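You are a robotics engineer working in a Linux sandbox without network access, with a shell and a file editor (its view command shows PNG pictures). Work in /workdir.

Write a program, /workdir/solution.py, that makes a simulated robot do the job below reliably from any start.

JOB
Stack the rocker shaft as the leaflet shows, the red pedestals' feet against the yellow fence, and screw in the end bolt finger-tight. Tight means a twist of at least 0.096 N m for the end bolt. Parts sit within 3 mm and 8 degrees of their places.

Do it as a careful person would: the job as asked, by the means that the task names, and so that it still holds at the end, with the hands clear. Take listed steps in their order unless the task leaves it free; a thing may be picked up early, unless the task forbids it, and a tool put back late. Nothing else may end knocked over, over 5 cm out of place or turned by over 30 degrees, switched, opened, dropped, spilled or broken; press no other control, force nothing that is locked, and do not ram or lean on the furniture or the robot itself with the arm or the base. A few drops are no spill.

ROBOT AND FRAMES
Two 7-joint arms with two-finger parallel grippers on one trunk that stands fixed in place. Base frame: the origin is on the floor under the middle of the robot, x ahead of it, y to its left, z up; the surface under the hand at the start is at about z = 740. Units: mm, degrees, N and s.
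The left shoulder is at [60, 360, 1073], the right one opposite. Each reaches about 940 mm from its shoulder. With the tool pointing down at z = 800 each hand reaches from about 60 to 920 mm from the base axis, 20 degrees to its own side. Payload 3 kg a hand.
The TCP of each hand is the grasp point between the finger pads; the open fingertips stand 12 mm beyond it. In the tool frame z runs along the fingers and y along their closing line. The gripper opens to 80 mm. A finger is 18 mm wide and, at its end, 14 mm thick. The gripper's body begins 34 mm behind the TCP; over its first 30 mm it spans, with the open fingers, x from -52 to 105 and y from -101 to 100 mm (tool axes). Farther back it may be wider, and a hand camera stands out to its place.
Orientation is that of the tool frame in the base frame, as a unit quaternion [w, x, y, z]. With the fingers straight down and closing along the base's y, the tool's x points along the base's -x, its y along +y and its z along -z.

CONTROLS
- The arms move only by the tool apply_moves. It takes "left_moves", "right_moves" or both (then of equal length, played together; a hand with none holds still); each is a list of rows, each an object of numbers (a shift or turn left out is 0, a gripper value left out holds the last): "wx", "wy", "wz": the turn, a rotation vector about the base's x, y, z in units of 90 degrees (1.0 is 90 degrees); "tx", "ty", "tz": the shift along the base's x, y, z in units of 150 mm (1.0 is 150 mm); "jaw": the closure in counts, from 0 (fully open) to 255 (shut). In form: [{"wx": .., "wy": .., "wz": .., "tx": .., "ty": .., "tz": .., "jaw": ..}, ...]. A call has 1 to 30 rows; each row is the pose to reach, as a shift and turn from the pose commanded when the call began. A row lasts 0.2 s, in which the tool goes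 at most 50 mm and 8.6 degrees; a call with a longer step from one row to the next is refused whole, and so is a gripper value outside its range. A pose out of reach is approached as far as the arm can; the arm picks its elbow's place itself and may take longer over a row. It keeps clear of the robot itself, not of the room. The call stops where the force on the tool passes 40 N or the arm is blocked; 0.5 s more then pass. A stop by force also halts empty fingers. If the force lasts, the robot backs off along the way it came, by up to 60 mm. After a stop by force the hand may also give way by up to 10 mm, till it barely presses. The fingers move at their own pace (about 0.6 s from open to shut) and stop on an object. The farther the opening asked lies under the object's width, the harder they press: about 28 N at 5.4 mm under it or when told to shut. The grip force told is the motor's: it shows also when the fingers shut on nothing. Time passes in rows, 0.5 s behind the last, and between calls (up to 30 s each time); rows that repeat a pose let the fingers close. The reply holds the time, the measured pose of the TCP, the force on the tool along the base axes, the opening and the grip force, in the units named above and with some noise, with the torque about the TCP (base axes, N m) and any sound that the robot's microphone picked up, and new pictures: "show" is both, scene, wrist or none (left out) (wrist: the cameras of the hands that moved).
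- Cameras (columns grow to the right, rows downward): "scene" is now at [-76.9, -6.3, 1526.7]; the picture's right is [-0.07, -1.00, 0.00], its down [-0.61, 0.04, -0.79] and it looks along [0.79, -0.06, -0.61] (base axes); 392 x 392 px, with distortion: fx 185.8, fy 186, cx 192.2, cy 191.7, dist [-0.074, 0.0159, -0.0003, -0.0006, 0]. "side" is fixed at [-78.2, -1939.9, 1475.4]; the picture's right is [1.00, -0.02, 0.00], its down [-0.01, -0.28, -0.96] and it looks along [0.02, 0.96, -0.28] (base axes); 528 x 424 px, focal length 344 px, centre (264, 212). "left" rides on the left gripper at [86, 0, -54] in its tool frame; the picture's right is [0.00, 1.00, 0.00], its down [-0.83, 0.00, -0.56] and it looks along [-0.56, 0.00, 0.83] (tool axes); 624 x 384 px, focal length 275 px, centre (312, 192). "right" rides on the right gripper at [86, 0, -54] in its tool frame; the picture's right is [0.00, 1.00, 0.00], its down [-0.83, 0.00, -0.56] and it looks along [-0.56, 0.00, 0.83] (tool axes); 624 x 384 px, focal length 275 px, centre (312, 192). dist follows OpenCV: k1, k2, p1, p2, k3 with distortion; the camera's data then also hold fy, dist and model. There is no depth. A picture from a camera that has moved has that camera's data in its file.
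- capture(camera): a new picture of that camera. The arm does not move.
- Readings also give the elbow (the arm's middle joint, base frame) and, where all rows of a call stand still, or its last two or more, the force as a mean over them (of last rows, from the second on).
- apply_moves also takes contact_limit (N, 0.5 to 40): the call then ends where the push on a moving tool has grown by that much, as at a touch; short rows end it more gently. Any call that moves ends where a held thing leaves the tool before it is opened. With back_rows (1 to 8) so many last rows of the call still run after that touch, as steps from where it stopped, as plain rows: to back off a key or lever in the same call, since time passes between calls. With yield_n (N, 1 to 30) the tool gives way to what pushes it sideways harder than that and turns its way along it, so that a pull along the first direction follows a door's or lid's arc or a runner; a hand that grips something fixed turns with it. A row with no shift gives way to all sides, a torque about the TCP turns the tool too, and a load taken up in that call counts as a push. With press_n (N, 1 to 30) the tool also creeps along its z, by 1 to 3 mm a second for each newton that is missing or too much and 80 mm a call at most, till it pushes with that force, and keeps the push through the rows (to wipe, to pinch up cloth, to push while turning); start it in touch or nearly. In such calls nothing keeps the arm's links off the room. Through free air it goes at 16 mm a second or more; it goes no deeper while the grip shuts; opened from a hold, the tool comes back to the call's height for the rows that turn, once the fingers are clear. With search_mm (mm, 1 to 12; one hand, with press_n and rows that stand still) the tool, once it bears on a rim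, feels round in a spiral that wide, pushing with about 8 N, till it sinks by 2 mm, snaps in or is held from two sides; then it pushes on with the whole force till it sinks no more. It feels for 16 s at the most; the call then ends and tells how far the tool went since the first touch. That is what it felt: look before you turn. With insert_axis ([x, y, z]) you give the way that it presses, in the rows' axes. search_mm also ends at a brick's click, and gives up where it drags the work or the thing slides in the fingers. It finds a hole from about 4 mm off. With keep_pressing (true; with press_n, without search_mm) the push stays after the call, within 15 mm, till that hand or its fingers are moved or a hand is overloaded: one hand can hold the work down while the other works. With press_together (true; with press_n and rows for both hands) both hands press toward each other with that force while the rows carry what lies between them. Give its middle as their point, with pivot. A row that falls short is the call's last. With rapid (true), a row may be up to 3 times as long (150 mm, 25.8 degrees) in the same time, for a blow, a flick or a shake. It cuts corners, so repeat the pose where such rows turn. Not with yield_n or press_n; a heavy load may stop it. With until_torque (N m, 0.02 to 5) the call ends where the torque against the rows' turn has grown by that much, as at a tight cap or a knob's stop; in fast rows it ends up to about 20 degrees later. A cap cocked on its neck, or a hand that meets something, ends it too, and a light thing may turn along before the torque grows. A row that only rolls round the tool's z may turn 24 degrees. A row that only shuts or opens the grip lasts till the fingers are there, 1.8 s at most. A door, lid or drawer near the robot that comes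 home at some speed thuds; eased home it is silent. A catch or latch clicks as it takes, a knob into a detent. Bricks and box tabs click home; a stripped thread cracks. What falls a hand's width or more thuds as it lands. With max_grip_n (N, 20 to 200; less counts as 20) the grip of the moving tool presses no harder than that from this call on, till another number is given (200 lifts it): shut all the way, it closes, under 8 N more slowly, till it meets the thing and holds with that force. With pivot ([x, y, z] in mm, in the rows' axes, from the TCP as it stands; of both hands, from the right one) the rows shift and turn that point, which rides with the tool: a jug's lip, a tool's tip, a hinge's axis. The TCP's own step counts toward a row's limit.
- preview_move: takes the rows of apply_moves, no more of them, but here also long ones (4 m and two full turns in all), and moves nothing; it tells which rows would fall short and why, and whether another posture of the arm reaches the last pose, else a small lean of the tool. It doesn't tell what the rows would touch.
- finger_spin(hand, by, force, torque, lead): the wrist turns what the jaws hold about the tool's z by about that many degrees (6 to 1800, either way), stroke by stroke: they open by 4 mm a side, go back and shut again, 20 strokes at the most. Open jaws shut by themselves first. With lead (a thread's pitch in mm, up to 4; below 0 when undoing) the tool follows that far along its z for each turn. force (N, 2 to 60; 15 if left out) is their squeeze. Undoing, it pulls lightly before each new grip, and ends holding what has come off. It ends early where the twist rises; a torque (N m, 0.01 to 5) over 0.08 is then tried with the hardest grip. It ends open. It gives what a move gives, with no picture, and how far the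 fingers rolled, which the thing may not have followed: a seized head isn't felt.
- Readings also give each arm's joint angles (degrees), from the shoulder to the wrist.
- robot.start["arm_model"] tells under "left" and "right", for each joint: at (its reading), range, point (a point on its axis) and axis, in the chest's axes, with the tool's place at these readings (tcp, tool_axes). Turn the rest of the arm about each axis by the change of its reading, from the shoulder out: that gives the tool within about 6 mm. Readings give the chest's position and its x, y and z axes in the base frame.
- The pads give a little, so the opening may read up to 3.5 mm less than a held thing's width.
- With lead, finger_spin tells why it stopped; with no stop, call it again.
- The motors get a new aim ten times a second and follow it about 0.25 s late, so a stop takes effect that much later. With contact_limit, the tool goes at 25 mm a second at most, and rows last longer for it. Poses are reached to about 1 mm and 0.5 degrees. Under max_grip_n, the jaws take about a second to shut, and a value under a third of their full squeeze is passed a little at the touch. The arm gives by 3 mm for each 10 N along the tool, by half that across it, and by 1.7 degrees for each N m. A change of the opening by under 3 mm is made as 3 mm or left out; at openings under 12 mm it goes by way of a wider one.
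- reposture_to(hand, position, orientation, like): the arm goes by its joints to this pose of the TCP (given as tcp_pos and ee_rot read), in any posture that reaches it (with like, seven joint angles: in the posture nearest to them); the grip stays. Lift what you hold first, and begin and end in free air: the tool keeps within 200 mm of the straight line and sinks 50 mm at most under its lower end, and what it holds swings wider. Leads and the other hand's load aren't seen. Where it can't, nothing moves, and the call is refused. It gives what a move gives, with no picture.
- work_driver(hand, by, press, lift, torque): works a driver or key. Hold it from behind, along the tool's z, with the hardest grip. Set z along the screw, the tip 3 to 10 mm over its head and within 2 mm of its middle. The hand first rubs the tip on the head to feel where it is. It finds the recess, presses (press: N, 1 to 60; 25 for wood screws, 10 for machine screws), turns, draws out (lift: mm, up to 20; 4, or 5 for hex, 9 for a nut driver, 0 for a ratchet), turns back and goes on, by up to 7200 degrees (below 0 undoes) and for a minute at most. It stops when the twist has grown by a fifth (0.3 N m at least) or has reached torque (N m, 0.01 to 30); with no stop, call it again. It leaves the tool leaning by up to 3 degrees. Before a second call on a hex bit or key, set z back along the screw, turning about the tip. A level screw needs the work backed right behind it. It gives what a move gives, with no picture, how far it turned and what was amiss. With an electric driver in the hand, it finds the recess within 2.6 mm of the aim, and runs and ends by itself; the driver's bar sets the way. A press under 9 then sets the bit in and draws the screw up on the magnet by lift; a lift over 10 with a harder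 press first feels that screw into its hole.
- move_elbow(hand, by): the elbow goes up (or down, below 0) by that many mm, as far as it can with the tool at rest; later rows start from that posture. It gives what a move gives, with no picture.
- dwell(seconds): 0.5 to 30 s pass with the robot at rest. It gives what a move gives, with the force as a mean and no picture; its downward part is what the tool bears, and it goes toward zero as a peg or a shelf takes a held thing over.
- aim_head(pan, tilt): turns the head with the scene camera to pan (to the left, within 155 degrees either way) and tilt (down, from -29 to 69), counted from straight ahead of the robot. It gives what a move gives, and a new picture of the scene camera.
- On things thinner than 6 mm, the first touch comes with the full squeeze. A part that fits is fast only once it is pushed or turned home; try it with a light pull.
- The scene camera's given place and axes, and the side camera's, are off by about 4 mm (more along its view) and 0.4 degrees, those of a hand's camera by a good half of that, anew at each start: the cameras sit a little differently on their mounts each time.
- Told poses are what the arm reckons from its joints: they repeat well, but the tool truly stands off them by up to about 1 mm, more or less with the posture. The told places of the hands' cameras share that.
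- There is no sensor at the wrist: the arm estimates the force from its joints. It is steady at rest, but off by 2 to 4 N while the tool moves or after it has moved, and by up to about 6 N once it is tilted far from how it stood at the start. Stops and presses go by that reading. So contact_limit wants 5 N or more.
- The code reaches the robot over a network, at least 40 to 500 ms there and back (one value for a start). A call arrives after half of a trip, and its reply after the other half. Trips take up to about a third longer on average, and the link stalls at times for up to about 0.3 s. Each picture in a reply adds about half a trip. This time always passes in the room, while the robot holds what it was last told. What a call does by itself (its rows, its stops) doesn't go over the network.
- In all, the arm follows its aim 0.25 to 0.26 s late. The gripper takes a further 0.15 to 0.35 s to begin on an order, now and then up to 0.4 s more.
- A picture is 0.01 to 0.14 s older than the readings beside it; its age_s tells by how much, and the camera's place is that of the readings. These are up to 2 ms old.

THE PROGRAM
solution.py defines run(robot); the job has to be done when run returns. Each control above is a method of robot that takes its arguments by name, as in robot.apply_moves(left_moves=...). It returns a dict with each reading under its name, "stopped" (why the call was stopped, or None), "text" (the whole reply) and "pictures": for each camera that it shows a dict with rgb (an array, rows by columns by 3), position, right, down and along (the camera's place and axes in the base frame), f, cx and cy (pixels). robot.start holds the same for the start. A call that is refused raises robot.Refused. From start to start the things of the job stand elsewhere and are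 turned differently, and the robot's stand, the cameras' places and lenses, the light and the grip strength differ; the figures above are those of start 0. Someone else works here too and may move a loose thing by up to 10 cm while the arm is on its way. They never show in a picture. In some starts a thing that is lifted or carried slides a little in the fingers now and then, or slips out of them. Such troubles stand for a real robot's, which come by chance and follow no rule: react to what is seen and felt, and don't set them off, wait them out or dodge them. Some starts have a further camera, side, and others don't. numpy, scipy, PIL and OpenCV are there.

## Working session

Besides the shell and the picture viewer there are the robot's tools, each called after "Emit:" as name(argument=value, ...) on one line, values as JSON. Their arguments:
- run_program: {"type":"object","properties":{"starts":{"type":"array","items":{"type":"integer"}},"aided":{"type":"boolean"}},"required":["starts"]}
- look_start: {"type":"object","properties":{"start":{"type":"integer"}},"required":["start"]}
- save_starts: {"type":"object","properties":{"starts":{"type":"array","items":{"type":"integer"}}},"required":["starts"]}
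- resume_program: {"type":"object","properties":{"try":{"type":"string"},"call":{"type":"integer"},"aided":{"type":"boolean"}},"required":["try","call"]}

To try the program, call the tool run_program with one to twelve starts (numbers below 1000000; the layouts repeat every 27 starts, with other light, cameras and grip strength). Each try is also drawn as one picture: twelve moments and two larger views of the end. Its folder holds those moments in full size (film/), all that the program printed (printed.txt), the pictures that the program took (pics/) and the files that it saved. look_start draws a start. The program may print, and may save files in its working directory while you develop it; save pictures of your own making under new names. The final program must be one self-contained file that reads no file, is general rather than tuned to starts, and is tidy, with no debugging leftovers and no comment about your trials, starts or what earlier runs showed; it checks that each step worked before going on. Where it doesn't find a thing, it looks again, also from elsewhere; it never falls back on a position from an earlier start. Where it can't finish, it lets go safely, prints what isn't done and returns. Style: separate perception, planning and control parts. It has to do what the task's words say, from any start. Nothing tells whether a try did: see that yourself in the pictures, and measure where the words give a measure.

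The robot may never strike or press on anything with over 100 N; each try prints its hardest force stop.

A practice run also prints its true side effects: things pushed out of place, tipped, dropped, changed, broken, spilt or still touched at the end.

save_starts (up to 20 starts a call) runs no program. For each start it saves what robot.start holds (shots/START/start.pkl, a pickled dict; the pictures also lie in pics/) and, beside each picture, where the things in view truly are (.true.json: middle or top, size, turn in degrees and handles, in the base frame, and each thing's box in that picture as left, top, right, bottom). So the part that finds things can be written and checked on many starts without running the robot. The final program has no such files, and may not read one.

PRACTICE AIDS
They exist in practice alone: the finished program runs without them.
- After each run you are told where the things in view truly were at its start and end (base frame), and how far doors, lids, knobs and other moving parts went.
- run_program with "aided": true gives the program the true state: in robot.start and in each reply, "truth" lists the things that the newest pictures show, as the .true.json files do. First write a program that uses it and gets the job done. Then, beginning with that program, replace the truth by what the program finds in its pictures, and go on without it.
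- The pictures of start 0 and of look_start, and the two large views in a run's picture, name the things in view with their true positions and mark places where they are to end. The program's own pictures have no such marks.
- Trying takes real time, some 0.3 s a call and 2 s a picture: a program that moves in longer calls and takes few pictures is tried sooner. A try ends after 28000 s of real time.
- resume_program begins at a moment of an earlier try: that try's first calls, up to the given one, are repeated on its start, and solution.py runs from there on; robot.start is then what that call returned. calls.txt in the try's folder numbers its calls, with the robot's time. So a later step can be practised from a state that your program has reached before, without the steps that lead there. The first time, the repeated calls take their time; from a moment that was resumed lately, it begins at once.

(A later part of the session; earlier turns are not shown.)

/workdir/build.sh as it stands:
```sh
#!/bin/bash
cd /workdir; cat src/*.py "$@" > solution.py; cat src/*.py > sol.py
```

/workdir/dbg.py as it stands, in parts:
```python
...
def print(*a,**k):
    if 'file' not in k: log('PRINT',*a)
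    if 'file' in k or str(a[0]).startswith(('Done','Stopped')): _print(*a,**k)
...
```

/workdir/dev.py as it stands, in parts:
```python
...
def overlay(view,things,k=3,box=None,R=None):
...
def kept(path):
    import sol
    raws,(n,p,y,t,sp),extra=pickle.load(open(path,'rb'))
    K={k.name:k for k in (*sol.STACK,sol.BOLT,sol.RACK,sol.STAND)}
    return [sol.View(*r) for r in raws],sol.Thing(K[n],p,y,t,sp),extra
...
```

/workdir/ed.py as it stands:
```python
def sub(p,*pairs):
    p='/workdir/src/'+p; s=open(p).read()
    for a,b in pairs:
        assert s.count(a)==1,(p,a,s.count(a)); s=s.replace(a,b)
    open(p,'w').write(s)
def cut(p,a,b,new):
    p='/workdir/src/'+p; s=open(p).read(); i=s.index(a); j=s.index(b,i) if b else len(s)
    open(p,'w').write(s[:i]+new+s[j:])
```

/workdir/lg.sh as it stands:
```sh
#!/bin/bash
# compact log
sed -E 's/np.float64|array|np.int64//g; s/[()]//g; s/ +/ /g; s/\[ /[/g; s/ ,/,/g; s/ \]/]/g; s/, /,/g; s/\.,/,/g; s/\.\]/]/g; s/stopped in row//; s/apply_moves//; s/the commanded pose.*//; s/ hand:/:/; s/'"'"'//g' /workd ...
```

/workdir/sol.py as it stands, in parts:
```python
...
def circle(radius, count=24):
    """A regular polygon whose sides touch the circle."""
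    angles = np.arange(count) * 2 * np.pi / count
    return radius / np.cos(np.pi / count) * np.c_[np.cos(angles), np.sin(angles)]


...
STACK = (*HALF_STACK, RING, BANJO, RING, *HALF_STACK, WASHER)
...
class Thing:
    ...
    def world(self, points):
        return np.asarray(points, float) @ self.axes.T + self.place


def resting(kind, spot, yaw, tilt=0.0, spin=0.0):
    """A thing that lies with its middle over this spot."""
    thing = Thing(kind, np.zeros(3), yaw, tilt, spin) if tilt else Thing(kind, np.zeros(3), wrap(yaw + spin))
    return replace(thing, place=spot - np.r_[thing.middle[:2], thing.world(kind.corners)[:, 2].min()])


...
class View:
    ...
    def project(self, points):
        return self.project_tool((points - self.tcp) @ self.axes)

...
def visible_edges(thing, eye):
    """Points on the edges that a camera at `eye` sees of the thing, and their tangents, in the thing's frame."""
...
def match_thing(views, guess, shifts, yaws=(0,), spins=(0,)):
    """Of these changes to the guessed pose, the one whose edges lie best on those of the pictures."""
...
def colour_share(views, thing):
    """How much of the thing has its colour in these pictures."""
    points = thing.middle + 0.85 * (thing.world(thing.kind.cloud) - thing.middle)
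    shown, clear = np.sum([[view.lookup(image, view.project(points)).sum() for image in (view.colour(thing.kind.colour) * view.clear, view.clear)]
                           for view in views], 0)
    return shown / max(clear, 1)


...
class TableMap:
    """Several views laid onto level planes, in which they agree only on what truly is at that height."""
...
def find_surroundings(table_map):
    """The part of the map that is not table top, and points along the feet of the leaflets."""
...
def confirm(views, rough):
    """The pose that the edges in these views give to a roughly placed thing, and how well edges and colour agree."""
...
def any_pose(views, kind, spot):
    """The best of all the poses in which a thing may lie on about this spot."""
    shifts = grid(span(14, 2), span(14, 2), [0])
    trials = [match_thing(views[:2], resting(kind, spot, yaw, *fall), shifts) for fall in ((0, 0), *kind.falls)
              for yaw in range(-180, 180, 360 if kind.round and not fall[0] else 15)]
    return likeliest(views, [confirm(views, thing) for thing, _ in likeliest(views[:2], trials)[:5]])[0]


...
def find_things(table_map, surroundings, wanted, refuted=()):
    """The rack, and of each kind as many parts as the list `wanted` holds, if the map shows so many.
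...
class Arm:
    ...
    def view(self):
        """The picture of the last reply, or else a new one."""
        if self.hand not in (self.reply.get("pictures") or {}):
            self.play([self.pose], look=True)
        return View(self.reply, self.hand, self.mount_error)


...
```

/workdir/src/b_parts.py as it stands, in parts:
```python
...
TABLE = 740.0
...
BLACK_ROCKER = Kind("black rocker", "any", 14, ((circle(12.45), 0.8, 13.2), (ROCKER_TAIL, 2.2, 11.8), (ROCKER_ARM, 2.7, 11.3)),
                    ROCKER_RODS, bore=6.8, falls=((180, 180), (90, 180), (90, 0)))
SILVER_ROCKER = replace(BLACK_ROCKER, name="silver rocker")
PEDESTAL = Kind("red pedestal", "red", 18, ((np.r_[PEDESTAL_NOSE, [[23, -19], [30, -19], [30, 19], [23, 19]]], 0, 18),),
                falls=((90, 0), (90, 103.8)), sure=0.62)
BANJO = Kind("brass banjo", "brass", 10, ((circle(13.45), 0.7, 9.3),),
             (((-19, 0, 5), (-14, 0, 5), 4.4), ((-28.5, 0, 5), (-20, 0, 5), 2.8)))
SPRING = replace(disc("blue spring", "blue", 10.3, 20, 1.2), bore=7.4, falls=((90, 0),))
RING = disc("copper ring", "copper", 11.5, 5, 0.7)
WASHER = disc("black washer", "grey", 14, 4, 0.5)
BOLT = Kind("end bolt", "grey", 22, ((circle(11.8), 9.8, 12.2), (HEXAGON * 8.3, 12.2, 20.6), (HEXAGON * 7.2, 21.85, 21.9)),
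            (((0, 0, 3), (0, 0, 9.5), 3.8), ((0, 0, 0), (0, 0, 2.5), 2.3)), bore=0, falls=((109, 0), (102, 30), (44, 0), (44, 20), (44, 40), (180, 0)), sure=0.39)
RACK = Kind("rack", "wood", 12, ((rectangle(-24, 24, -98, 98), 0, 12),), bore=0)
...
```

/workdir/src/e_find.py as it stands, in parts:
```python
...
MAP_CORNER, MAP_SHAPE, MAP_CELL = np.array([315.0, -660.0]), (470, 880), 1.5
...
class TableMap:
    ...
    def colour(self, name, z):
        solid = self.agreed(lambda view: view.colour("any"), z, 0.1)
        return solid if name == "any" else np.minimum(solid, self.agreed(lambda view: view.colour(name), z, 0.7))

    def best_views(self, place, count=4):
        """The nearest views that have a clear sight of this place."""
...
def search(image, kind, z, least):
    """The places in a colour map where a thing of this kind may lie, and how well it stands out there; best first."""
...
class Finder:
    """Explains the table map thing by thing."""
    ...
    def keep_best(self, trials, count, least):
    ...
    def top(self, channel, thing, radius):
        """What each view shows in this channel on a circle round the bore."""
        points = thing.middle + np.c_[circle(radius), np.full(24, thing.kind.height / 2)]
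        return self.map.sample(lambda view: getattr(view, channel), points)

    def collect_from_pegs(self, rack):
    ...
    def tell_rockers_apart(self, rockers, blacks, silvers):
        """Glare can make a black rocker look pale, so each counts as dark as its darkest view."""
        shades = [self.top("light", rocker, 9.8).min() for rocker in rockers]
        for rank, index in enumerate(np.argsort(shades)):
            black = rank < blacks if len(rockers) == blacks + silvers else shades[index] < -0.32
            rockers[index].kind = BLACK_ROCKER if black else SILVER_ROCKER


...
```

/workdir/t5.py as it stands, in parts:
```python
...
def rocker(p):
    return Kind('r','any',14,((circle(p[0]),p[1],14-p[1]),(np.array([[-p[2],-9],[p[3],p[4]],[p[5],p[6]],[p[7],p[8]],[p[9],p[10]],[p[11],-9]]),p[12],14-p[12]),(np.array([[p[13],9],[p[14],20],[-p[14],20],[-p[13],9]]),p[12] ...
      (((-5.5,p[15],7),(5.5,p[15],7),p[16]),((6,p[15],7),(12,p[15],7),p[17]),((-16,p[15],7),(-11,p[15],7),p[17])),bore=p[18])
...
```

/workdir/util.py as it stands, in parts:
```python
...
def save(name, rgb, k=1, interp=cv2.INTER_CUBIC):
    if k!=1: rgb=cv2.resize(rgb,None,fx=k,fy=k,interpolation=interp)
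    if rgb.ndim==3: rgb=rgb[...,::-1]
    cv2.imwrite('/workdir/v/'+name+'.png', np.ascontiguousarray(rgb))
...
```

```bash
cd /workdir; ./lg.sh 040_start23 | awk -F'[][ ]' '$2>=395 && $2<=446' | cut -c1-250 | head -70;  ./lg.sh 040_start23 | grep -E "SURVEY|black rocker" | head -20 | cut -c1-250; cat src/e_find.py
```

```text
[397 973] ACTION 10 black rocker carry,left,black rocker,[582.3,51.8,753.5,-54,0,0],room 30,open 80,[510,135,740],0.0 1s
[401 988] table#69 black rocker 1 s0.60 [584.3,57.5,754],132,180 moved [0.3 -0.5 14] err [-2.9,2.8,14],-179.6,180
[401 988] PRINT Trouble: the black rocker needs another approach.
[403 997] ACTION 10 black rocker carry,left,black rocker,[578.6,56.2,755.9,-47.6,26,0],room 30,open 80,[510,128,756],90 1s
[405 1005] table#70 black rocker 1 s0.63 [584.6,57.4,754],132,180 moved [0.4 -0.1 -0] err [-2.6,2.7,14],-179.5,180
[406 1010] table#71 black rocker 2 s0.59 [584.6,57.4,754],132,180 moved [-0. -0. -0] err [-2.6,2.7,14],-179.6,180
[416 1033] table#72 black rocker 1 s0.46 [503,138.1,754],-88,90 moved [-7. 10.1 -2] err [-3,9.2,28],0.6,90
[421 1043] ACTION 10 black rocker carry,right,black rocker,[498.2,128.5,759.2,91.6,24.2,0],room 30,open 80,[435,-330,740],0.0 0s
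[428 1060] table#73 black rocker 1 s0.29 [503.3,137,754],-76,90 moved [0.3 -1.1 -0] err [-2.7,8.2,28],13.2,90
[429 1065] table#74 black rocker 2 s0.00 None moved None err None
[429 1065] PRINT Trouble: the black rocker isnt where it was.
[446 1113] SURVEY#75 True 10 [659.9 -50.2 740] -0.1 {left: [660,-50.3,1021.4],right: [659.8,-50,1021.6]} [end bolt,[444.6,-188.8,768.2],102]
[446 1113] ACTION 10 black rocker stack,left,black rocker,[687.3,152,753.5,-238.5,0,0],room 30,open 80,None 0s
[15 53] SURVEY#1 True 20 [659.9 -50.2 740] -0.1 {left: [660,-50.3,1021.4],right: [659.8,-50,1021.6]} [end bolt,[511.5,-283.5,740],0.0]
[15 53] ACTION 0 black rocker carry,left,silver rocker,[771.6,20.7,756.2,-238.5,-35,0],room 5,open 38,[510,240,740],0.0 7s
[37 141] ACTION 0 black rocker stack,right,black rocker,[598,88.4,753.5,169.5,0,0],room 30,open 80,None 1s
[44 155] table#5 black rocker 1 s0.61 [594.8,94.6,740],-11,0.0 moved [-0.2 0.6 -0] err [-0.3,0.1,-0],-0.5,0
[45 158] table#6 black rocker 2 s0.62 [594.9,94.5,740],-11,0.0 moved [0. -0.1 -0] err [-0.2,0,-0],-0.4,0
[67 210] SURVEY#7 True 20 [659.9 -50.2 740] -0.1 {left: [660,-50.3,1021.4],right: [659.8,-50,1021.6]} [end bolt,[511.5,-283,740],0.0]
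[67 210] ACTION 0 black rocker stack,right,black rocker,[555.7,105,753.5,120,0,0],room 30,open 80,None 1s
[74 238] table#8 black rocker 1 s0.60 [557.4,110.3,754],122,180 moved [-0.6 -0.7 14] err [-3,3.4,14],179.0,180
[74 238] PRINT Trouble: the black rocker needs another approach.
[79 246] ACTION 0 black rocker stack,left,black rocker,[688.4,72.9,753.5,34.5,0,0],room 22,open 80,None 1s
[84 264] table#9 black rocker 1 s0.61 [695.3,70.7,740],-147,0.0 moved [0.8 -0.3 -0] err [0.4,0.1,-0],0.3,0
[85 267] table#10 black rocker 2 s0.61 [695.3,70.6,740],-147,0.0 moved [0.1 -0.1 -0] err [0.5,-0,-0],0.4,0
[91 285] hand#11 s0.41 black rocker [-0.4,-0,-0.4],0.6,-2.5 w 68.1 true tilt 34
[101 310] shaft#12 black rocker s0.41 [1,-0.1,-0.3],1.2 true [0.1,0.4,0.6],1.0,0
[101 310] shaft#13 black rocker s0.41 [1,-0.1,-0.3],1.2 true [0.1,0.4,0.6],1.0,0
[125 369] shaft#18 black rocker s0.37 [1.3,-0.1,-0.6],1.0 true [0.1,0.4,0.6],1.0,0
[154 437] shaft#23 black rocker s0.36 [0.6,0.2,0.1],1.0 true [0.1,0.4,0.6],1.0,0
[255 663] ACTION 6 black rocker carry,right,black rocker,[553.8,107.9,754,122,5.3,0],room 30,open 80,[435,-330,754],180 2s
[260 673] table#42 black rocker 1 s0.60 [557.5,110.4,754],122,180 moved [-0.4 -0.5 -0] err [-2.9,3.5,14],179.3,180
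[261 678] table#43 black rocker 2 s0.00 None moved None err None

# ======================================================================================================
# Perception: finding the stand and the things on the table
# ======================================================================================================

CHANCE = 0.2  # a wrong pose finds about this score somewhere
MAP_CORNER, MAP_SHAPE, MAP_CELL = np.array([315.0, -660.0]), (470, 880), 1.5


def find_stand(views):
    """The stand to within a few mm, by its yellow fence and its grey plate; None if the views don't show it."""
    fence = grid([32, 37], span(18, 9), np.arange(45, FENCE_TOP, 20))
    inner, outer = (along_outline(PLATE * scale, PLATE_TOP, 16)[0] for scale in (0.92, 1.08))
    colours = [(view.colour("yellow"), view.colour("grey")) for view in views]

    def scores(places, yaw):
        def seen(view, image, points):
            return view.lookup(image, view.project(places[:, None] + points @ rot_z(yaw).T)).mean(1)
        return np.mean([seen(view, yellow, fence) + seen(view, grey, inner) - seen(view, grey, outer)
                        for view, (yellow, grey) in zip(views, colours)], 0)

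    places = grid(np.arange(450, 920, 5), span(350, 5), [TABLE])
    places = places[scores(places, 0).argmax()] + grid(span(24, 2), span(24, 2), [0])
    yaws = span(30, 3)
    table = np.array([scores(places, yaw) for yaw in yaws])
    turn, place = np.unravel_index(table.argmax(), table.shape)
    return Thing(STAND, places[place], yaws[turn]) if table.max() > 0.4 else None


def find_shaft_end(views, stand):
    """The middle of the shaft's end face, from close views; None if they don't show it."""
    guess = Thing(SHAFT_END, stand.place + SHAFT_TOP * UP)
    guess, score = match_thing(views, guess, grid(span(8, 0.5), span(8, 0.5), span(3, 1)))
    return fit_thing(views, guess, (3, 3, 3, 0.01, 0.01)).place if score > 0.4 else None


def settle_stand(views, rough, shaft_end):
    """The stand under this end of its shaft, with its exact turn."""
    stand, _ = match_thing(views, replace(rough, place=np.r_[shaft_end[:2], TABLE]), np.zeros((1, 3)), span(5, 1))
    return replace(stand, yaw=fit_thing(views, stand, (1, 1, 1, 3, 0.01)).yaw)


def map_cells(places):
    return (np.asarray(places)[..., :2] - MAP_CORNER) / MAP_CELL


def paint(mask, outline, value=1):
    cv2.fillPoly(mask, [np.round(outline[:, ::-1] * 8).astype(np.int32)], value, shift=3)


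def footprint(kind):
    """Outlines that together cover what a thing hides of the table."""
    boxes = [rectangle(min(a[0], b[0]), max(a[0], b[0]), a[1] - r, a[1] + r) for a, b, r in kind.rods if a[2] == b[2]]
    return [outline for outline, _, _ in kind.slabs] + boxes


def grown(mask, reach):
    return cv2.distanceTransform((mask == 0).astype(np.uint8), cv2.DIST_L2, 5) <= reach / MAP_CELL


class TableMap:
    """Several views laid onto level planes, in which they agree only on what truly is at that height."""

    def __init__(self, views, stand, stacked):
        self.views, self.stand = views, stand
        self.blind = [view.finger_mask(2) for view in views]
        tall = (prism(FENCE * 1.08, 0, FENCE_TOP + 3), prism(circle(SHAFT_RADIUS + 2), 0, SHAFT_TOP + 3),
                prism(rectangle(-16, 30, -40, 30), COLLAR_TOP, COLLAR_TOP + stacked) * bool(stacked))
        for (view, blind), corners in product(zip(views, self.blind), tall):
            view.fill(blind, view.project(stand.world(corners)))

    def layers(self, image_of, z):
        """For each view its image as it lies on the plane at height z; nan where the view shows nothing."""
        layers = []
        for view, blind in zip(self.views, self.blind):
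            places = np.c_[view.eye[:2] + rectangle(-30, 30, -30, 30), np.full(4, z)]
            warp = cv2.getPerspectiveTransform(map_cells(places)[:, ::-1].astype(np.float32), view.project(places).astype(np.float32))
            image = np.where(blind, np.nan, image_of(view)).astype(np.float32)
            layers.append(cv2.warpPerspective(image, warp, MAP_SHAPE[::-1], borderValue=np.nan,
                                              flags=cv2.INTER_LINEAR | cv2.WARP_INVERSE_MAP))
        return np.sort(layers, 0)

    def agreed(self, image_of, z, share):
        """The value that this share of the views, of those that see the place, stays under."""
        layers = self.layers(image_of, z)
        rank = np.maximum(np.isfinite(layers).sum(0, keepdims=True) - 1, 0) * share
        low, high = (np.take_along_axis(layers, step(rank).astype(int), 0)[0] for step in (np.floor, np.ceil))
        return np.nan_to_num((low + high) / 2)

    def colour(self, name, z):
        solid = self.agreed(lambda view: view.colour("any"), z, 0.1)
        return solid if name == "any" else np.minimum(solid, self.agreed(lambda view: view.colour(name), z, 0.7))

    def best_views(self, place, count=4):
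        """The nearest views that have a clear sight of this place."""
        spots = place + grid(span(20, 10), span(20, 10), [10])

        def cost(pair):
            view, blind = pair
            return np.linalg.norm(view.eye - place) + 1000 * np.mean(~view.lookup(blind == 0, view.project(spots)))
        pairs = sorted(zip(self.views, self.blind), key=cost)
        return [view for view, _ in pairs[:count] if cost((view, _)) < cost(pairs[0]) + 300]

    def sample(self, image_of, points):
        """For each view that sees most of these points, the median of its image there."""
        values = []
        for view, blind in zip(self.views, self.blind):
            pixels = view.project(points)
            seen = view.lookup(blind == 0, pixels)
            if seen.mean() > 0.6:
                values.append(np.median(view.lookup(image_of(view), pixels)[seen]))
        return np.array(values or [0.0])


def template(kind, yaw):
    """Weights that sum up a colour map over the thing, less the same over a band round it."""
    reach = int((max(np.linalg.norm(outline, axis=1).max() for outline in footprint(kind)) + 9) / MAP_CELL)
    body, bore = (np.zeros((2 * reach + 1,) * 2, np.uint8) for _ in range(2))
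    for outline in footprint(kind):
        paint(body, outline @ rot_z(yaw)[:2, :2].T / MAP_CELL + reach)
    if kind.bore:
        paint(bore, circle(kind.bore - 1) / MAP_CELL + reach)
    inside = ~grown(1 - body, 1.6) & (bore == 0) | (body > 0) & (bore == 0) & kind.round
    band = grown(body, 7) & ~grown(body, 1.6)
    return (inside / inside.sum() - band / band.sum()).astype(np.float32)


def search(image, kind, z, least):
    """The places in a colour map where a thing of this kind may lie, and how well it stands out there; best first."""
    yaws = [0] if kind.round or kind is BOLT else np.arange(0, 180, 2) if kind is RACK else np.arange(0, 360, 6)
    templates = [template(kind, yaw) for yaw in yaws]
    reach, found = len(templates[0]), []
    _, _, boxes, _ = cv2.connectedComponentsWithStats(grown(image > 0.4, 5).astype(np.uint8))
    for left, top, width, height, area in boxes[1:]:
        if area < 0.5 * np.sum(templates[0] > 0):
            continue
        corner = np.maximum([top - reach // 2, left - reach // 2], 0)
        patch = image[corner[0]:top + height + reach // 2, corner[1]:left + width + reach // 2]
        scores = np.array([cv2.filter2D(patch, -1, weights, borderType=cv2.BORDER_CONSTANT) for weights in templates])
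        best = scores.max(0)
        for row, column in np.argwhere((best == cv2.dilate(best, np.ones((9, 9)))) & (best > least)):
            place = np.r_[MAP_CORNER + MAP_CELL * (corner + [row, column]), z]
            found.append((Thing(kind, place, wrap(yaws[scores[:, row, column].argmax()])), best[row, column]))
    return sorted(found, key=lambda trial: -trial[1])


def covered_by(thing):
    mask = np.zeros(MAP_SHAPE, np.uint8)
    for outline in footprint(thing.kind) if thing.upright else [None]:
        corners = map_cells(thing.world(thing.kind.corners if outline is None else prism(outline, 0, 0)))
        paint(mask, corners[ConvexHull(corners).vertices])
    return mask > 0


def find_surroundings(table_map):
    """The part of the map that is not table top, and points along the feet of the leaflets."""
    solid = (table_map.colour("any", TABLE) > 0.5) & ~grown(covered_by(table_map.stand), 25)
    unseen = np.isnan(table_map.layers(lambda view: view.light, TABLE)[0]) & ~grown(covered_by(table_map.stand), 25)
    large = cv2.morphologyEx(cv2.medianBlur((solid | unseen).astype(np.uint8), 5), cv2.MORPH_OPEN, np.ones((61, 61)),
                             borderType=cv2.BORDER_REPLICATE)
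    first = int(map_cells(table_map.stand.place)[0])
    behind = (large * solid)[first:]
    feet = [(first + behind[:, column].argmax(), column) for column in range(0, MAP_SHAPE[1], 3)
            if behind[:, column].any() and not behind[:40, column].any()]
    return large > 0, MAP_CORNER + MAP_CELL * np.reshape(feet, (-1, 2))


def confirm(views, rough):
    """The pose that the edges in these views give to a roughly placed thing, and how well edges and colour agree."""
    kind = rough.kind
    turns = span(3, 1.5) if kind is RACK else span(12, 6) if not rough.upright else \
        [0] if kind.round else span(24, 12) if kind is BOLT else span(12, 6)
    thing, _ = match_thing(views, rough, grid(span(9, 1.5), span(9, 1.5), [0]), turns)
    thing, score = match_thing(views, thing, grid(span(1, 0.5), span(1, 0.5), [0]), np.array(turns) / 4,
                               span(7, 7) if thing.leaning else [0])
    return thing, score * ramp(colour_share(views, thing), 0.2, 0.45)


def likeliest(views, trials):
    """These poses of one thing with their scores, in order: one that explains more edges counts for more."""
    def weight(thing, score):
        return (score - CHANCE) * np.sqrt(sum(len(visible_edges(thing, view.eye)[0]) for view in views))
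    return sorted(trials, key=lambda trial: -weight(*trial))


def any_pose(views, kind, spot):
    """The best of all the poses in which a thing may lie on about this spot."""
    shifts = grid(span(14, 2), span(14, 2), [0])
    trials = [match_thing(views[:2], resting(kind, spot, yaw, *fall), shifts) for fall in ((0, 0), *kind.falls)
              for yaw in range(-180, 180, 360 if kind.round and not fall[0] else 15)]
    return likeliest(views, [confirm(views, thing) for thing, _ in likeliest(views[:2], trials)[:5]])[0]


class Finder:
    """Explains the table map thing by thing."""

    def __init__(self, table_map, surroundings, refuted):
        self.map, self.refuted = table_map, refuted
        behind = int(map_cells(table_map.stand.place)[0] + 60 / MAP_CELL)
        border = grown(surroundings, 40)
        border[behind:] = grown(np.maximum.accumulate(surroundings[behind:]), 6)
        border = np.pad(border[:-35, 35:-35], ((0, 35), (35, 35)), constant_values=True)
        self.floors = {TABLE: ~(border | grown(covered_by(table_map.stand), 1.5))}
        self.things = []

    def keep_best(self, trials, count, least):
        kept = []
        for thing, score in sorted(trials, key=lambda trial: -trial[1]):
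            if len(kept) < count and score > least and self.floors[thing.floor][covered_by(thing)].mean() > 0.55:
                thing.score = score
                kept.append(thing)
                for free in self.floors.values():
                    free &= ~grown(covered_by(thing), 2)
        self.things += kept
        return kept

    def collect(self, kind, count, height):
        """Keep up to `count` things of this kind; they show best at this height above what they lie on."""
        if count <= 0:
            return []
        images = {floor: self.map.colour(kind.colour if floor == TABLE else kind.colour.replace("any", "grey"), floor + height)
                  for floor in self.floors}

        def roughs(shape, least, most):
            return [(rough, contrast, self.map.best_views(rough.place)) for floor, image in images.items()
                    for rough, contrast in search(image * self.floors[floor], shape, floor, least)[:most]]

        trials = [confirm(views, rough) for rough, _, views in roughs(kind, 0.25 if kind.round else 0.4, 3 * count + 3)]
        kept = self.keep_best(trials, count, kind.sure)
        if len(kept) < count:  # one may have fallen over, so any blot of its colour is worth a try
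            trials = []
            for rough, contrast, views in roughs(SPRING, 0.15, count - len(kept) + 1 + len(self.refuted)):
                thing, score = any_pose(views, kind, rough.place)
                if all(np.linalg.norm(thing.spot - spot) > 20 for spot in self.refuted):
                    trials.append((thing, score + contrast / 2))
            kept += self.keep_best(trials, count - len(kept), 0.35)
        return kept

    def top(self, channel, thing, radius):
        """What each view shows in this channel on a circle round the bore."""
        points = thing.middle + np.c_[circle(radius), np.full(24, thing.kind.height / 2)]
        return self.map.sample(lambda view: getattr(view, channel), points)

    def collect_from_pegs(self, rack):
        self.floors[TABLE + RACK_TOP] = grown(covered_by(rack), 14)
        for place in rack.world(PEGS):
            views, shifts = self.map.best_views(place), grid(span(3, 0.5), span(3, 0.5), [0])
            peg = Thing(RING, place)
            duller = np.median(self.top("warm", peg, 20)) - np.median(self.top("warm", peg, 10)) > 0.06
            thing, score = match_thing(views, Thing(WASHER if duller else RING, place), shifts)
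            thing.score = score
            if score > thing.kind.sure:
                self.things.append(thing)
            self.floors[TABLE + RACK_TOP] &= ~grown(covered_by(peg), 3 + 5 * (thing in self.things))  # a bare peg looks like a ring

    def tell_rockers_apart(self, rockers, blacks, silvers):
        """Glare can make a black rocker look pale, so each counts as dark as its darkest view."""
        shades = [self.top("light", rocker, 9.8).min() for rocker in rockers]
        for rank, index in enumerate(np.argsort(shades)):
            black = rank < blacks if len(rockers) == blacks + silvers else shades[index] < -0.32
            rockers[index].kind = BLACK_ROCKER if black else SILVER_ROCKER


def find_things(table_map, surroundings, wanted, refuted=()):
    """The rack, and of each kind as many parts as the list `wanted` holds, if the map shows so many.

    Near the `refuted` spots a faint likeness doesn't count."""
    finder = Finder(table_map, surroundings, refuted)
    finder.collect(PEDESTAL, wanted.count(PEDESTAL), 18)
    for rack in finder.collect(RACK, 1, 12):
        finder.collect_from_pegs(rack)
    finder.collect(SPRING, wanted.count(SPRING), 15)
    blacks, silvers = wanted.count(BLACK_ROCKER), wanted.count(SILVER_ROCKER)
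    finder.tell_rockers_apart(finder.collect(BLACK_ROCKER, blacks + silvers, 12), blacks, silvers)
    for kind, height in ((BANJO, 9), (RING, 4), (BOLT, 14), (WASHER, 4)):
        finder.collect(kind, wanted.count(kind) - sum(thing.kind is kind for thing in finder.things), height)
    return finder.things
```

```bash
cd /workdir; export OMP_NUM_THREADS=1; sed -n '/def overlay/,/^def /p' dev.py; cat > t60.py <<'E'
from dev import *
import sol,sys
from sol import *
np.set_printoptions(suppress=True,precision=1,linewidth=200)
ims=[]
for f in ('040_start20/106','040_start23/072','040_start23/073','040_start23/074','040_start23/043'):
    V,t,_=kept(f'runs/{f}_table.pkl'); v=V[-1]
    a,s=confirm(V,t); b,s2=any_pose(V,t.kind,t.spot)
    print(f,t.place,round(t.yaw),t.tilt,t.spin,'| confirm',a.place,round(a.yaw),a.tilt,a.spin,round(s,2),'share %.2f'%colour_share(V,a),'| any',b.place,round(b.yaw),b.tilt,b.spin,round(s2,2), 'each',[round(match_thing([w],a,np.zeros((1,3)))[1],2) for w in V])
    c=np.clip(v.project(t.middle).astype(int),[100,80],[524,304]); k=3
    raw=cv2.resize(v.rgb[c[1]-80:c[1]+80,c[0]-100:c[0]+100],None,fx=k,fy=k,interpolation=cv2.INTER_CUBIC).clip(0,255).astype(np.uint8); im=raw.copy()
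    p,_=visible_edges(a,v.eye)
    for q in (v.project(a.world(p))-c+[100,80]+.5)*k: cv2.circle(im,tuple(q.astype(int).tolist()),1,(255,255,0),-1)
    ims.append(im)
ims.append(0*ims[0])
save('side',np.vstack([np.hstack(ims[:3]),np.hstack(ims[3:])]))
E
python t60.py
```

```text
def overlay(view,things,k=3,box=None,R=None):
    import sol
    im=cv2.resize((255*(view.rgb/255)**.75).astype(np.uint8),None,fx=k,fy=k,interpolation=cv2.INTER_CUBIC)
    for t,col in zip(things,[(255,0,0),(0,255,255),(255,255,0)]*20):
        px=view.project(t.world(sol.visible_edges(t,view.eye)[0]))
        for p in px: cv2.circle(im,tuple(np.round((p+.5)*k-.5).astype(int).tolist()),1,col,-1)
    if R:
        c=np.round(view.project(things[0].world([0,0,things[0].kind.height/2]))*k).astype(int); R=np.array(R)*k
        im=np.pad(im,((R[1],R[1]),(R[0],R[0]),(0,0)))[max(c[1],0):c[1]+2*R[1],max(c[0],0):c[0]+2*R[0]]
    return im
def U(a): return np.array([np.cos(np.radians(a)),np.sin(np.radians(a))])
040_start20/106 [556.   84.5 754. ] 87 90 0 | confirm [559.5  85.5 754. ] 100 90 0 0.29 share 0.63 | any [559.9  85.5 754. ] 100 90 0 0.28 each [np.float64(0.29)]
040_start23/072 [510. 128. 756.] 90 90 179.99999997570268 | confirm [503. 124. 756.] 92 90 179.99999997570268 0.45 share 0.81 | any [503. 138. 754.] -90 90 0 0.5 each [np.float64(0.43)]
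040_start23/073 [503.  138.1 754. ] -88 90 1.5638537106520703e-07 | confirm [503.5 137.6 754. ] -75 90 1.5638537106520703e-07 0.32 share 0.65 | any [502.4 137.4 754. ] -72 90 0 0.3 each [np.float64(0.32)]
040_start23/074 [503.3 137.  754. ] -76 90 -6.178940670397416e-07 | confirm [501.3 136.5 754. ] -73 90 -6.178940670397416e-07 0.26 share 0.51 | any [504.1 137.8 754. ] -75 90 0 0.26 each [np.float64(0.3), np.float64(0.23)]
040_start23/043 [557.5 110.4 754. ] 122 180 180.0000000432555 | confirm [558.  110.9 754. ] 122 180 180.0000000432555 0.27 share 0.42 | any [557.5 110.4 754. ] 123 180 180 0.27 each [np.float64(0.6), np.float64(-0.0)]
```

View /workdir/v/side.png

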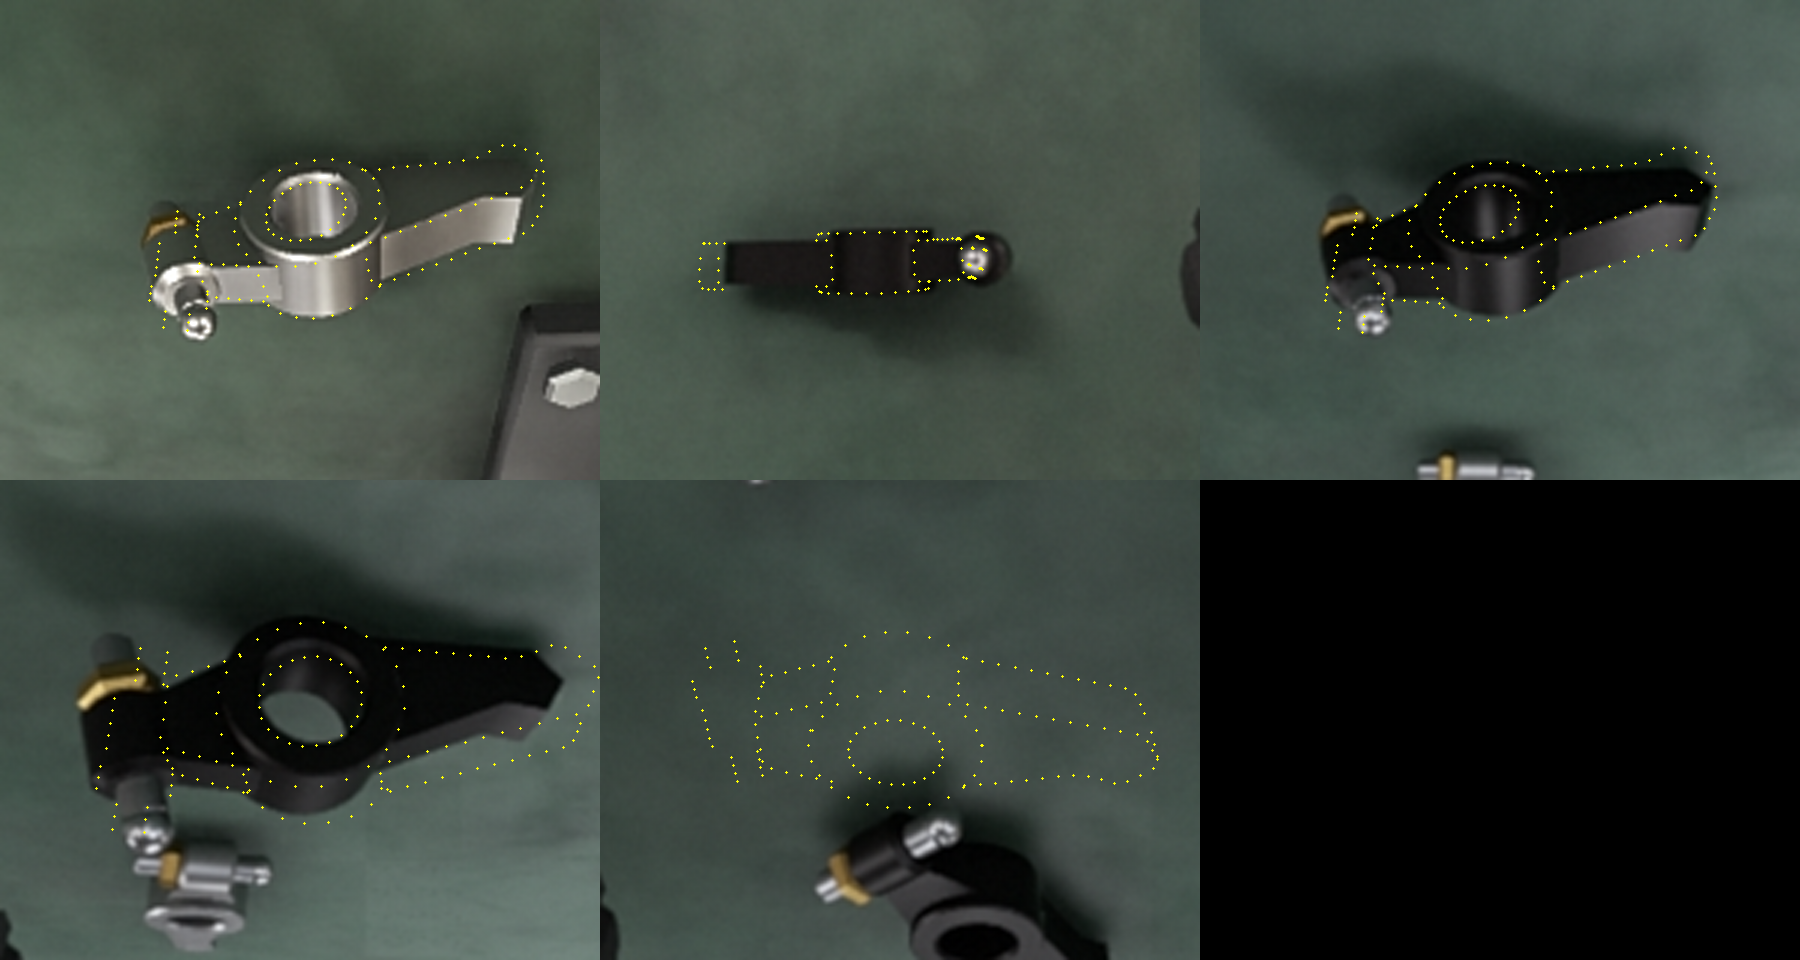

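```bash
cd /workdir; export OMP_NUM_THREADS=1; cat > t61.py <<'E'
from dev import *
import sol,sys
from sol import *
np.set_printoptions(suppress=True,precision=1,linewidth=200)
ims=[]
for f in ('040_start20/106','040_start23/072','040_start23/074'):
    V,t,_=kept(f'runs/{f}_table.pkl'); v=V[-1]; R=[]
    for spin in (155,159,162,165,168,172,176):
        tr=[confirm(V,resting(t.kind,t.spot,t.yaw+d,90,spin)) for d in (0,180)]; a,s=max(tr,key=lambda r:r[1]); R.append((s,spin,a))
    print(f,[(sp,round(s,2)) for s,sp,a in R]); a=max(R,key=lambda r:r[0])[2]
    ims.append(overlay(v,[a],R=(100,80)))
save('side',np.hstack(ims))
E
python t61.py; cat x_sq.py
```

```text
040_start20/106 [(155, np.float64(0.33)), (159, np.float64(0.38)), (162, np.float64(0.4)), (165, np.float64(0.37)), (168, np.float64(0.35)), (172, np.float64(0.31)), (176, np.float64(0.26))]
040_start23/072 [(155, np.float64(0.47)), (159, np.float64(0.5)), (162, np.float64(0.5)), (165, np.float64(0.5)), (168, np.float64(0.5)), (172, np.float64(0.44)), (176, np.float64(0.48))]
040_start23/074 [(155, np.float64(0.27)), (159, np.float64(0.37)), (162, np.float64(0.42)), (165, np.float64(0.42)), (168, np.float64(0.37)), (172, np.float64(0.31)), (176, np.float64(0.26))]
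import sys; sys.path.insert(0,'/workdir')
def resumed(robot,run,k,n,hand,keep_things=True):
    import util
    raws,(nm,p,y,t,sp),_=pickle.load(open(f'/workdir/runs/{run}/{k:03d}_survey.pkl','rb'))
    s=int(run.split('start')[1])
    robot.start=dict(util.load(s%27),**robot.start) if 'arm_model' not in robot.start else robot.start
    job=Job(robot)
    for r,h,me in raws: job.arms[h].mount_error[:]=me
    V=[View(*r) for r in raws]; st=Thing(STAND,p,y)
    job.place_stand(st,V,{h:[v for v,r in zip(V,raws) if r[1]==h][-2:] for h in HANDS})
    job.map_table(V); sc=job.scene
    if not keep_things: sc.things=[t for t in sc.things if t.kind is RACK]
    for kind in STACK[:n]: sc.stack.append(Thing(kind,np.r_[sc.shaft_ends[hand][:2],sc.seat+sc.shaft_ends[hand][2]-TABLE-SHAFT_TOP],sc.stand.yaw))
    for h,a in job.arms.items(): a.pose[3]=-180*SIDE[h]; a.take_measured_pose()
    job.arm=job.arms[hand]; job.outdated=False
    return job
def run(robot):
    robot=Spy(robot)
    try:
        late=robot.start['t']>800
        job=resumed(robot,'034_start21',1,7 if late else 3,'right' if late else 'left',False)
        job.check_stack(job.scene.stack if late else job.scene.stack[-1:])
        job.go_home(); log(list(job.askew.values()))
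    except Exception: log(traceback.format_exc())
```

View /workdir/v/side.png

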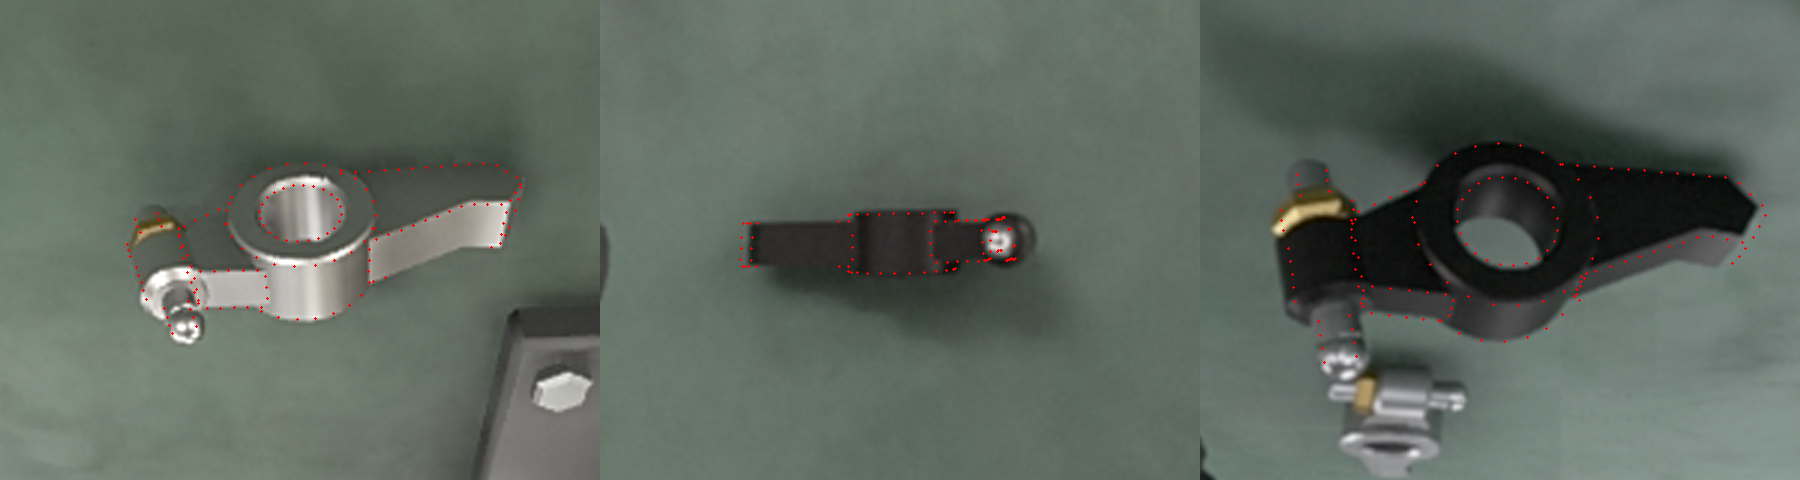

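```bash
cd /workdir; export OMP_NUM_THREADS=1; cat t7.py; cat > e_.py <<'E'
from ed import *
sub('b_parts.py',('falls=((180, 180), (90, 180), (90, 0)))','falls=((180, 180), (90, 163), (90, 5)))'))
cut('e_find.py','    def collect(self, kind, count, height):','    def top(self, channel','''    def blots(self, kind, shape, least, most):
        """Places where the colour of this kind stands out in that shape, each with its contrast and the best views of it."""
        found = []
        for floor, free in self.floors.items():
            image = self.map.colour(kind.colour if floor == TABLE else kind.colour.replace("any", "grey"), floor + SHOWS_BEST[kind])
            found += search(image * free, shape, floor, least)[:most]
        return [(rough, contrast, self.map.best_views(rough.place)) for rough, contrast in found]

    def collect(self, kind, count):
        """Keep up to `count` things of this kind that leave no doubt."""
        blots = self.blots(kind, kind, 0.25 if kind.round else 0.4, 3 * count + 3) if count > 0 else []
        return self.keep_best([confirm(views, rough) for rough, _, views in blots], count, kind.sure)

    def collect_fallen(self, kind, count):
        """The same for things that may have fallen over, so that any blot of their colour is worth a try."""
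        trials = []
        for rough, contrast, views in self.blots(kind, SPRING, 0.15, count + 2 + len(self.refuted)) if count > 0 else ():
            thing, score = any_pose(views, kind, rough.place)
            if score > kind.sure or all(np.linalg.norm(thing.spot - spot) > 20 for spot in self.refuted):
                trials.append((thing, score + contrast / 2))
        return self.keep_best(trials, count, 0.35)

''')
sub('e_find.py',('''        shades = [self.top("light", rocker, 9.8).min() for rocker in rockers]
''','''        shades = [(self.top("light", rocker, 9.8).min() - DARK) * (0.05 if rocker.tilt == 90 else 1) for rocker in rockers]
'''),('shades[index] < -0.32','shades[index] < 0'),
('so each counts as dark as its darkest view."""','so each counts as dark as its darkest view.  One on its side tells little."""'),
('''MAP_CORNER, MAP_SHAPE''','''DARK = -0.32  # the lightness, against the table's, that parts black from silver
# For each thing that is searched for, in that order, the height at which the map shows it best.
SHOWS_BEST = {PEDESTAL: 18, RACK: 12, SPRING: 15, BLACK_ROCKER: 12, BANJO: 9, RING: 4, BOLT: 14, WASHER: 4}
MAP_CORNER, MAP_SHAPE'''))
s=open('src/e_find.py').read()
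i=s.index('    finder = Finder(table_map, surroundings, refuted)\n')
s=s[:i]+'''    finder = Finder(table_map, surroundings, refuted)
    shapes = [RACK, *(BLACK_ROCKER if kind is SILVER_ROCKER else kind for kind in wanted)]
    for collect, kind in product((finder.collect, finder.collect_fallen), SHOWS_BEST):
        found = collect(kind, shapes.count(kind) - sum(thing.kind is kind for thing in finder.things))
        if found and kind is RACK:
            finder.collect_from_pegs(found[0])
    rockers = [thing for thing in finder.things if thing.kind is BLACK_ROCKER]
    finder.tell_rockers_apart(rockers, wanted.count(BLACK_ROCKER), wanted.count(SILVER_ROCKER))
    return finder.things
'''
open('src/e_find.py','w').write(s)
E
python e_.py; ./build.sh dbg.py; for n in $(ls runs | grep -E '^0(3[28]|40)_start'); do ./lg.sh $n | grep -m1 SURVEY | cut -c1-40; done | sort | uniq -c | head -30
```

```text
from dev import *
from sol import *
import time,sys
from multiprocessing import Pool
def one(s):
    V=views(s); t0=time.time(); st,_=pickle.load(open(f'v/stand{s}.pkl','rb')); st.kind=STAND
    M=TableMap(list(V.values()),st,0); sur,lf=find_surroundings(M); T=find_things(M,sur,list(STACK)+[BOLT]); pickle.dump((st,lf),open(f'v/stand{s}.pkl','wb'))
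    pickle.dump([(t.kind.name,t.place,t.yaw,t.tilt,t.spin) for t in T],open(f'v/things{s}.pkl','wb'))
    o=f'{s} n={len(T)} leaf {lf[:,0].min()-st.place[0]:.0f}@{lf[lf[:,0].argmin(),1]:.0f} t {time.time()-t0:.1f}'
    for t in filter(None,map(true_thing,things(D(s)))):
        c=[u for u in T if u.kind is t.kind]
        if not c: o+=' MISSING '+t.kind.name+str(t.place); continue
        u=min(c,key=lambda u:np.linalg.norm(u.place-t.place)); d=np.linalg.norm((u.place-t.place)[:2]); dy=0 if t.kind.round or t.kind is BOLT else wrap(u.yaw-t.yaw)
        if d>4+8*(t.tilt>0) or abs(dy)>6: o+=f' [{t.kind.name} {t.place[:2].round()} d={d:.0f} dy={dy:.0f} u={u.place[:2].round()} {u.score:.2f}]'
    return o+' '+' '.join('%.2f'%min([u.score for u in T if u.kind is k]+[9]) for k in (PEDESTAL,SPRING,BANJO,BLACK_ROCKER,SILVER_ROCKER,RING,WASHER,BOLT))+''.join(f' {u.kind.name} {u.yaw:.0f} {u.tilt}' for u in T if u.tilt)
cv2.setNumThreads(1)
with Pool(2) as p:
    for l in p.imap(one,list(map(int,sys.argv[1:])) or range(27)): print(l)
      1 [14 50] SURVEY#1 True 20 [710.2 49.5 740
      1 [14 51] SURVEY#1 True 20 [709.8 50.7 740
      1 [14 52] SURVEY#1 True 20 [759.9 -50.1 74
      1 [14 55] SURVEY#1 True 20 [709.9 49.7 740
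      1 [15 48] SURVEY#1 True 20 [710. -100.8 74
      1 [15 49] SURVEY#1 True 20 [660.1 -0.4 740
      1 [15 49] SURVEY#1 True 20 [759.6 -49.7 74
      1 [15 50] SURVEY#1 True 20 [660.1 -0.1 740
      1 [15 50] SURVEY#1 True 20 [709.8 -50.2 74
      1 [15 50] SURVEY#1 True 21 [709.7 -100.1 7
      1 [15 52] SURVEY#1 True 20 [659.9 99.6 740
      1 [15 52] SURVEY#1 True 20 [709.8 -99.6 74
      1 [15 53] SURVEY#1 False 19 [659.9 -100.5 
      1 [15 53] SURVEY#1 True 20 [659.9 -50.2 74
      1 [15 53] SURVEY#1 True 20 [660.2 -0.4 740
      1 [15 53] SURVEY#1 True 20 [710. -0.2 740]
      1 [15 54] SURVEY#1 True 20 [660.3 0. 740] 
      1 [15 54] SURVEY#1 True 20 [709.5 -100.7 7
      1 [15 54] SURVEY#1 True 20 [710. -0.3 740]
      2 [15 55] SURVEY#1 True 20 [709.8 -99.9 74
      1 [15 55] SURVEY#1 True 20 [760. -49.8 740
      1 [15 58] SURVEY#1 True 20 [660.5 -50.2 74
      1 [15 60] SURVEY#1 True 20 [709.9 -100.2 7
```

```bash
cd /workdir; export OMP_NUM_THREADS=1; cat > e_.py <<'E'
from ed import *
sub('e_find.py',('''    shapes = [RACK, *(BLACK_ROCKER if kind is SILVER_ROCKER else kind for kind in wanted)]
    for collect, kind in product((finder.collect, finder.collect_fallen), SHOWS_BEST):
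        found = collect(kind, shapes.count(kind) - sum(thing.kind is kind for thing in finder.things))
        if found and kind is RACK:
            finder.collect_from_pegs(found[0])
''','''    finder.collect(PEDESTAL, wanted.count(PEDESTAL))  # first, as their red is near to the rack's brown
    for rack in finder.collect(RACK, 1) or finder.collect_fallen(RACK, 1):
        finder.collect_from_pegs(rack)
    shapes = [BLACK_ROCKER if kind is SILVER_ROCKER else kind for kind in wanted]
    for collect, kind in product((finder.collect, finder.collect_fallen), SHOWS_BEST):
        collect(kind, shapes.count(kind) - sum(thing.kind is kind for thing in finder.things))
'''))
E
python e_.py; ./build.sh dbg.py; cat > t62.py <<'E'
# re-run the finder on kept surveys
from dev import *
from sol import *
import sys,time,glob
from multiprocessing import Pool
np.set_printoptions(suppress=True,precision=1,linewidth=200)
def one(f):
    V,st,n=kept(f); t0=time.time()
    M=TableMap(V,st,sum(k.height for k in STACK[:n])); sur,lf=find_surroundings(M); W=[*STACK[n:],BOLT]
    T=find_things(M,sur,W)
    return f'{f[5:-11]} n={n} {len(T)-1}/{len(W)} t={time.time()-t0:.0f} '+' '.join(f'[{t.kind.name} {t.place.round()} {t.yaw:.0f} {t.tilt} {t.spin:.0f} s{t.score:.2f}]' for t in T if t.tilt or t.score<t.kind.sure+0.02 or t.kind is BOLT)
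cv2.setNumThreads(1)
F=sorted(sum((glob.glob(f'runs/{a}_survey.pkl') for a in sys.argv[1:]),[]))
with Pool(2) as p:
    for l in p.imap(one,F): print(l,flush=True)
E
timeout 560 python t62.py '040_start20/09*' '040_start20/10[79]' '040_start23/0*' '040_start23/10[248]' '040_start20/121'
```

```text
040_start20/094 n=12 7/7 t=19 [end bolt [ 601. -364.  740.] 18 0.0 0 s0.55] [silver rocker [558.  98. 753.] -90 90 163 s0.67]
040_start20/107 n=14 5/5 t=17 [end bolt [ 601. -364.  740.] 12 0.0 0 s0.53] [silver rocker [558.  85. 753.] 87 90 5 s0.68]
040_start20/109 n=14 5/5 t=20 [end bolt [ 601. -364.  740.] 15 0.0 0 s0.53] [silver rocker [557.  84. 753.] 88 90 5 s0.68]
040_start20/121 n=14 5/5 t=19 [end bolt [ 601. -364.  740.] 15 0.0 0 s0.55] [silver rocker [556.  84. 753.] 90 90 5 s0.70]
040_start23/001 n=0 19/19 t=10 [end bolt [ 512. -284.  740.] -30 0.0 0 s0.46]
040_start23/007 n=0 19/19 t=11 [end bolt [ 512. -283.  740.] 30 0.0 0 s0.46]
040_start23/044 n=6 13/13 t=8 [end bolt [ 511. -283.  740.] -30 0.0 0 s0.46]
040_start23/075 n=10 9/9 t=18 [end bolt [ 511. -283.  740.] 30 0.0 0 s0.46] [black rocker [504. 124. 753.] 93 90 163 s0.55]
040_start23/102 n=14 5/5 t=17 [end bolt [ 511. -283.  740.] -30 0.0 0 s0.47] [silver rocker [504. 124. 753.] 93 90 163 s0.53]
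040_start23/104 n=14 5/5 t=18 [end bolt [ 511. -282.  740.] 30 0.0 0 s0.46] [silver rocker [504. 124. 753.] 92 90 163 s0.53]
040_start23/108 n=14 5/5 t=15 [end bolt [ 556. -316.  740.] -18 0.0 0 s0.46] [silver rocker [504. 124. 753.] 92 90 163 s0.54]
```

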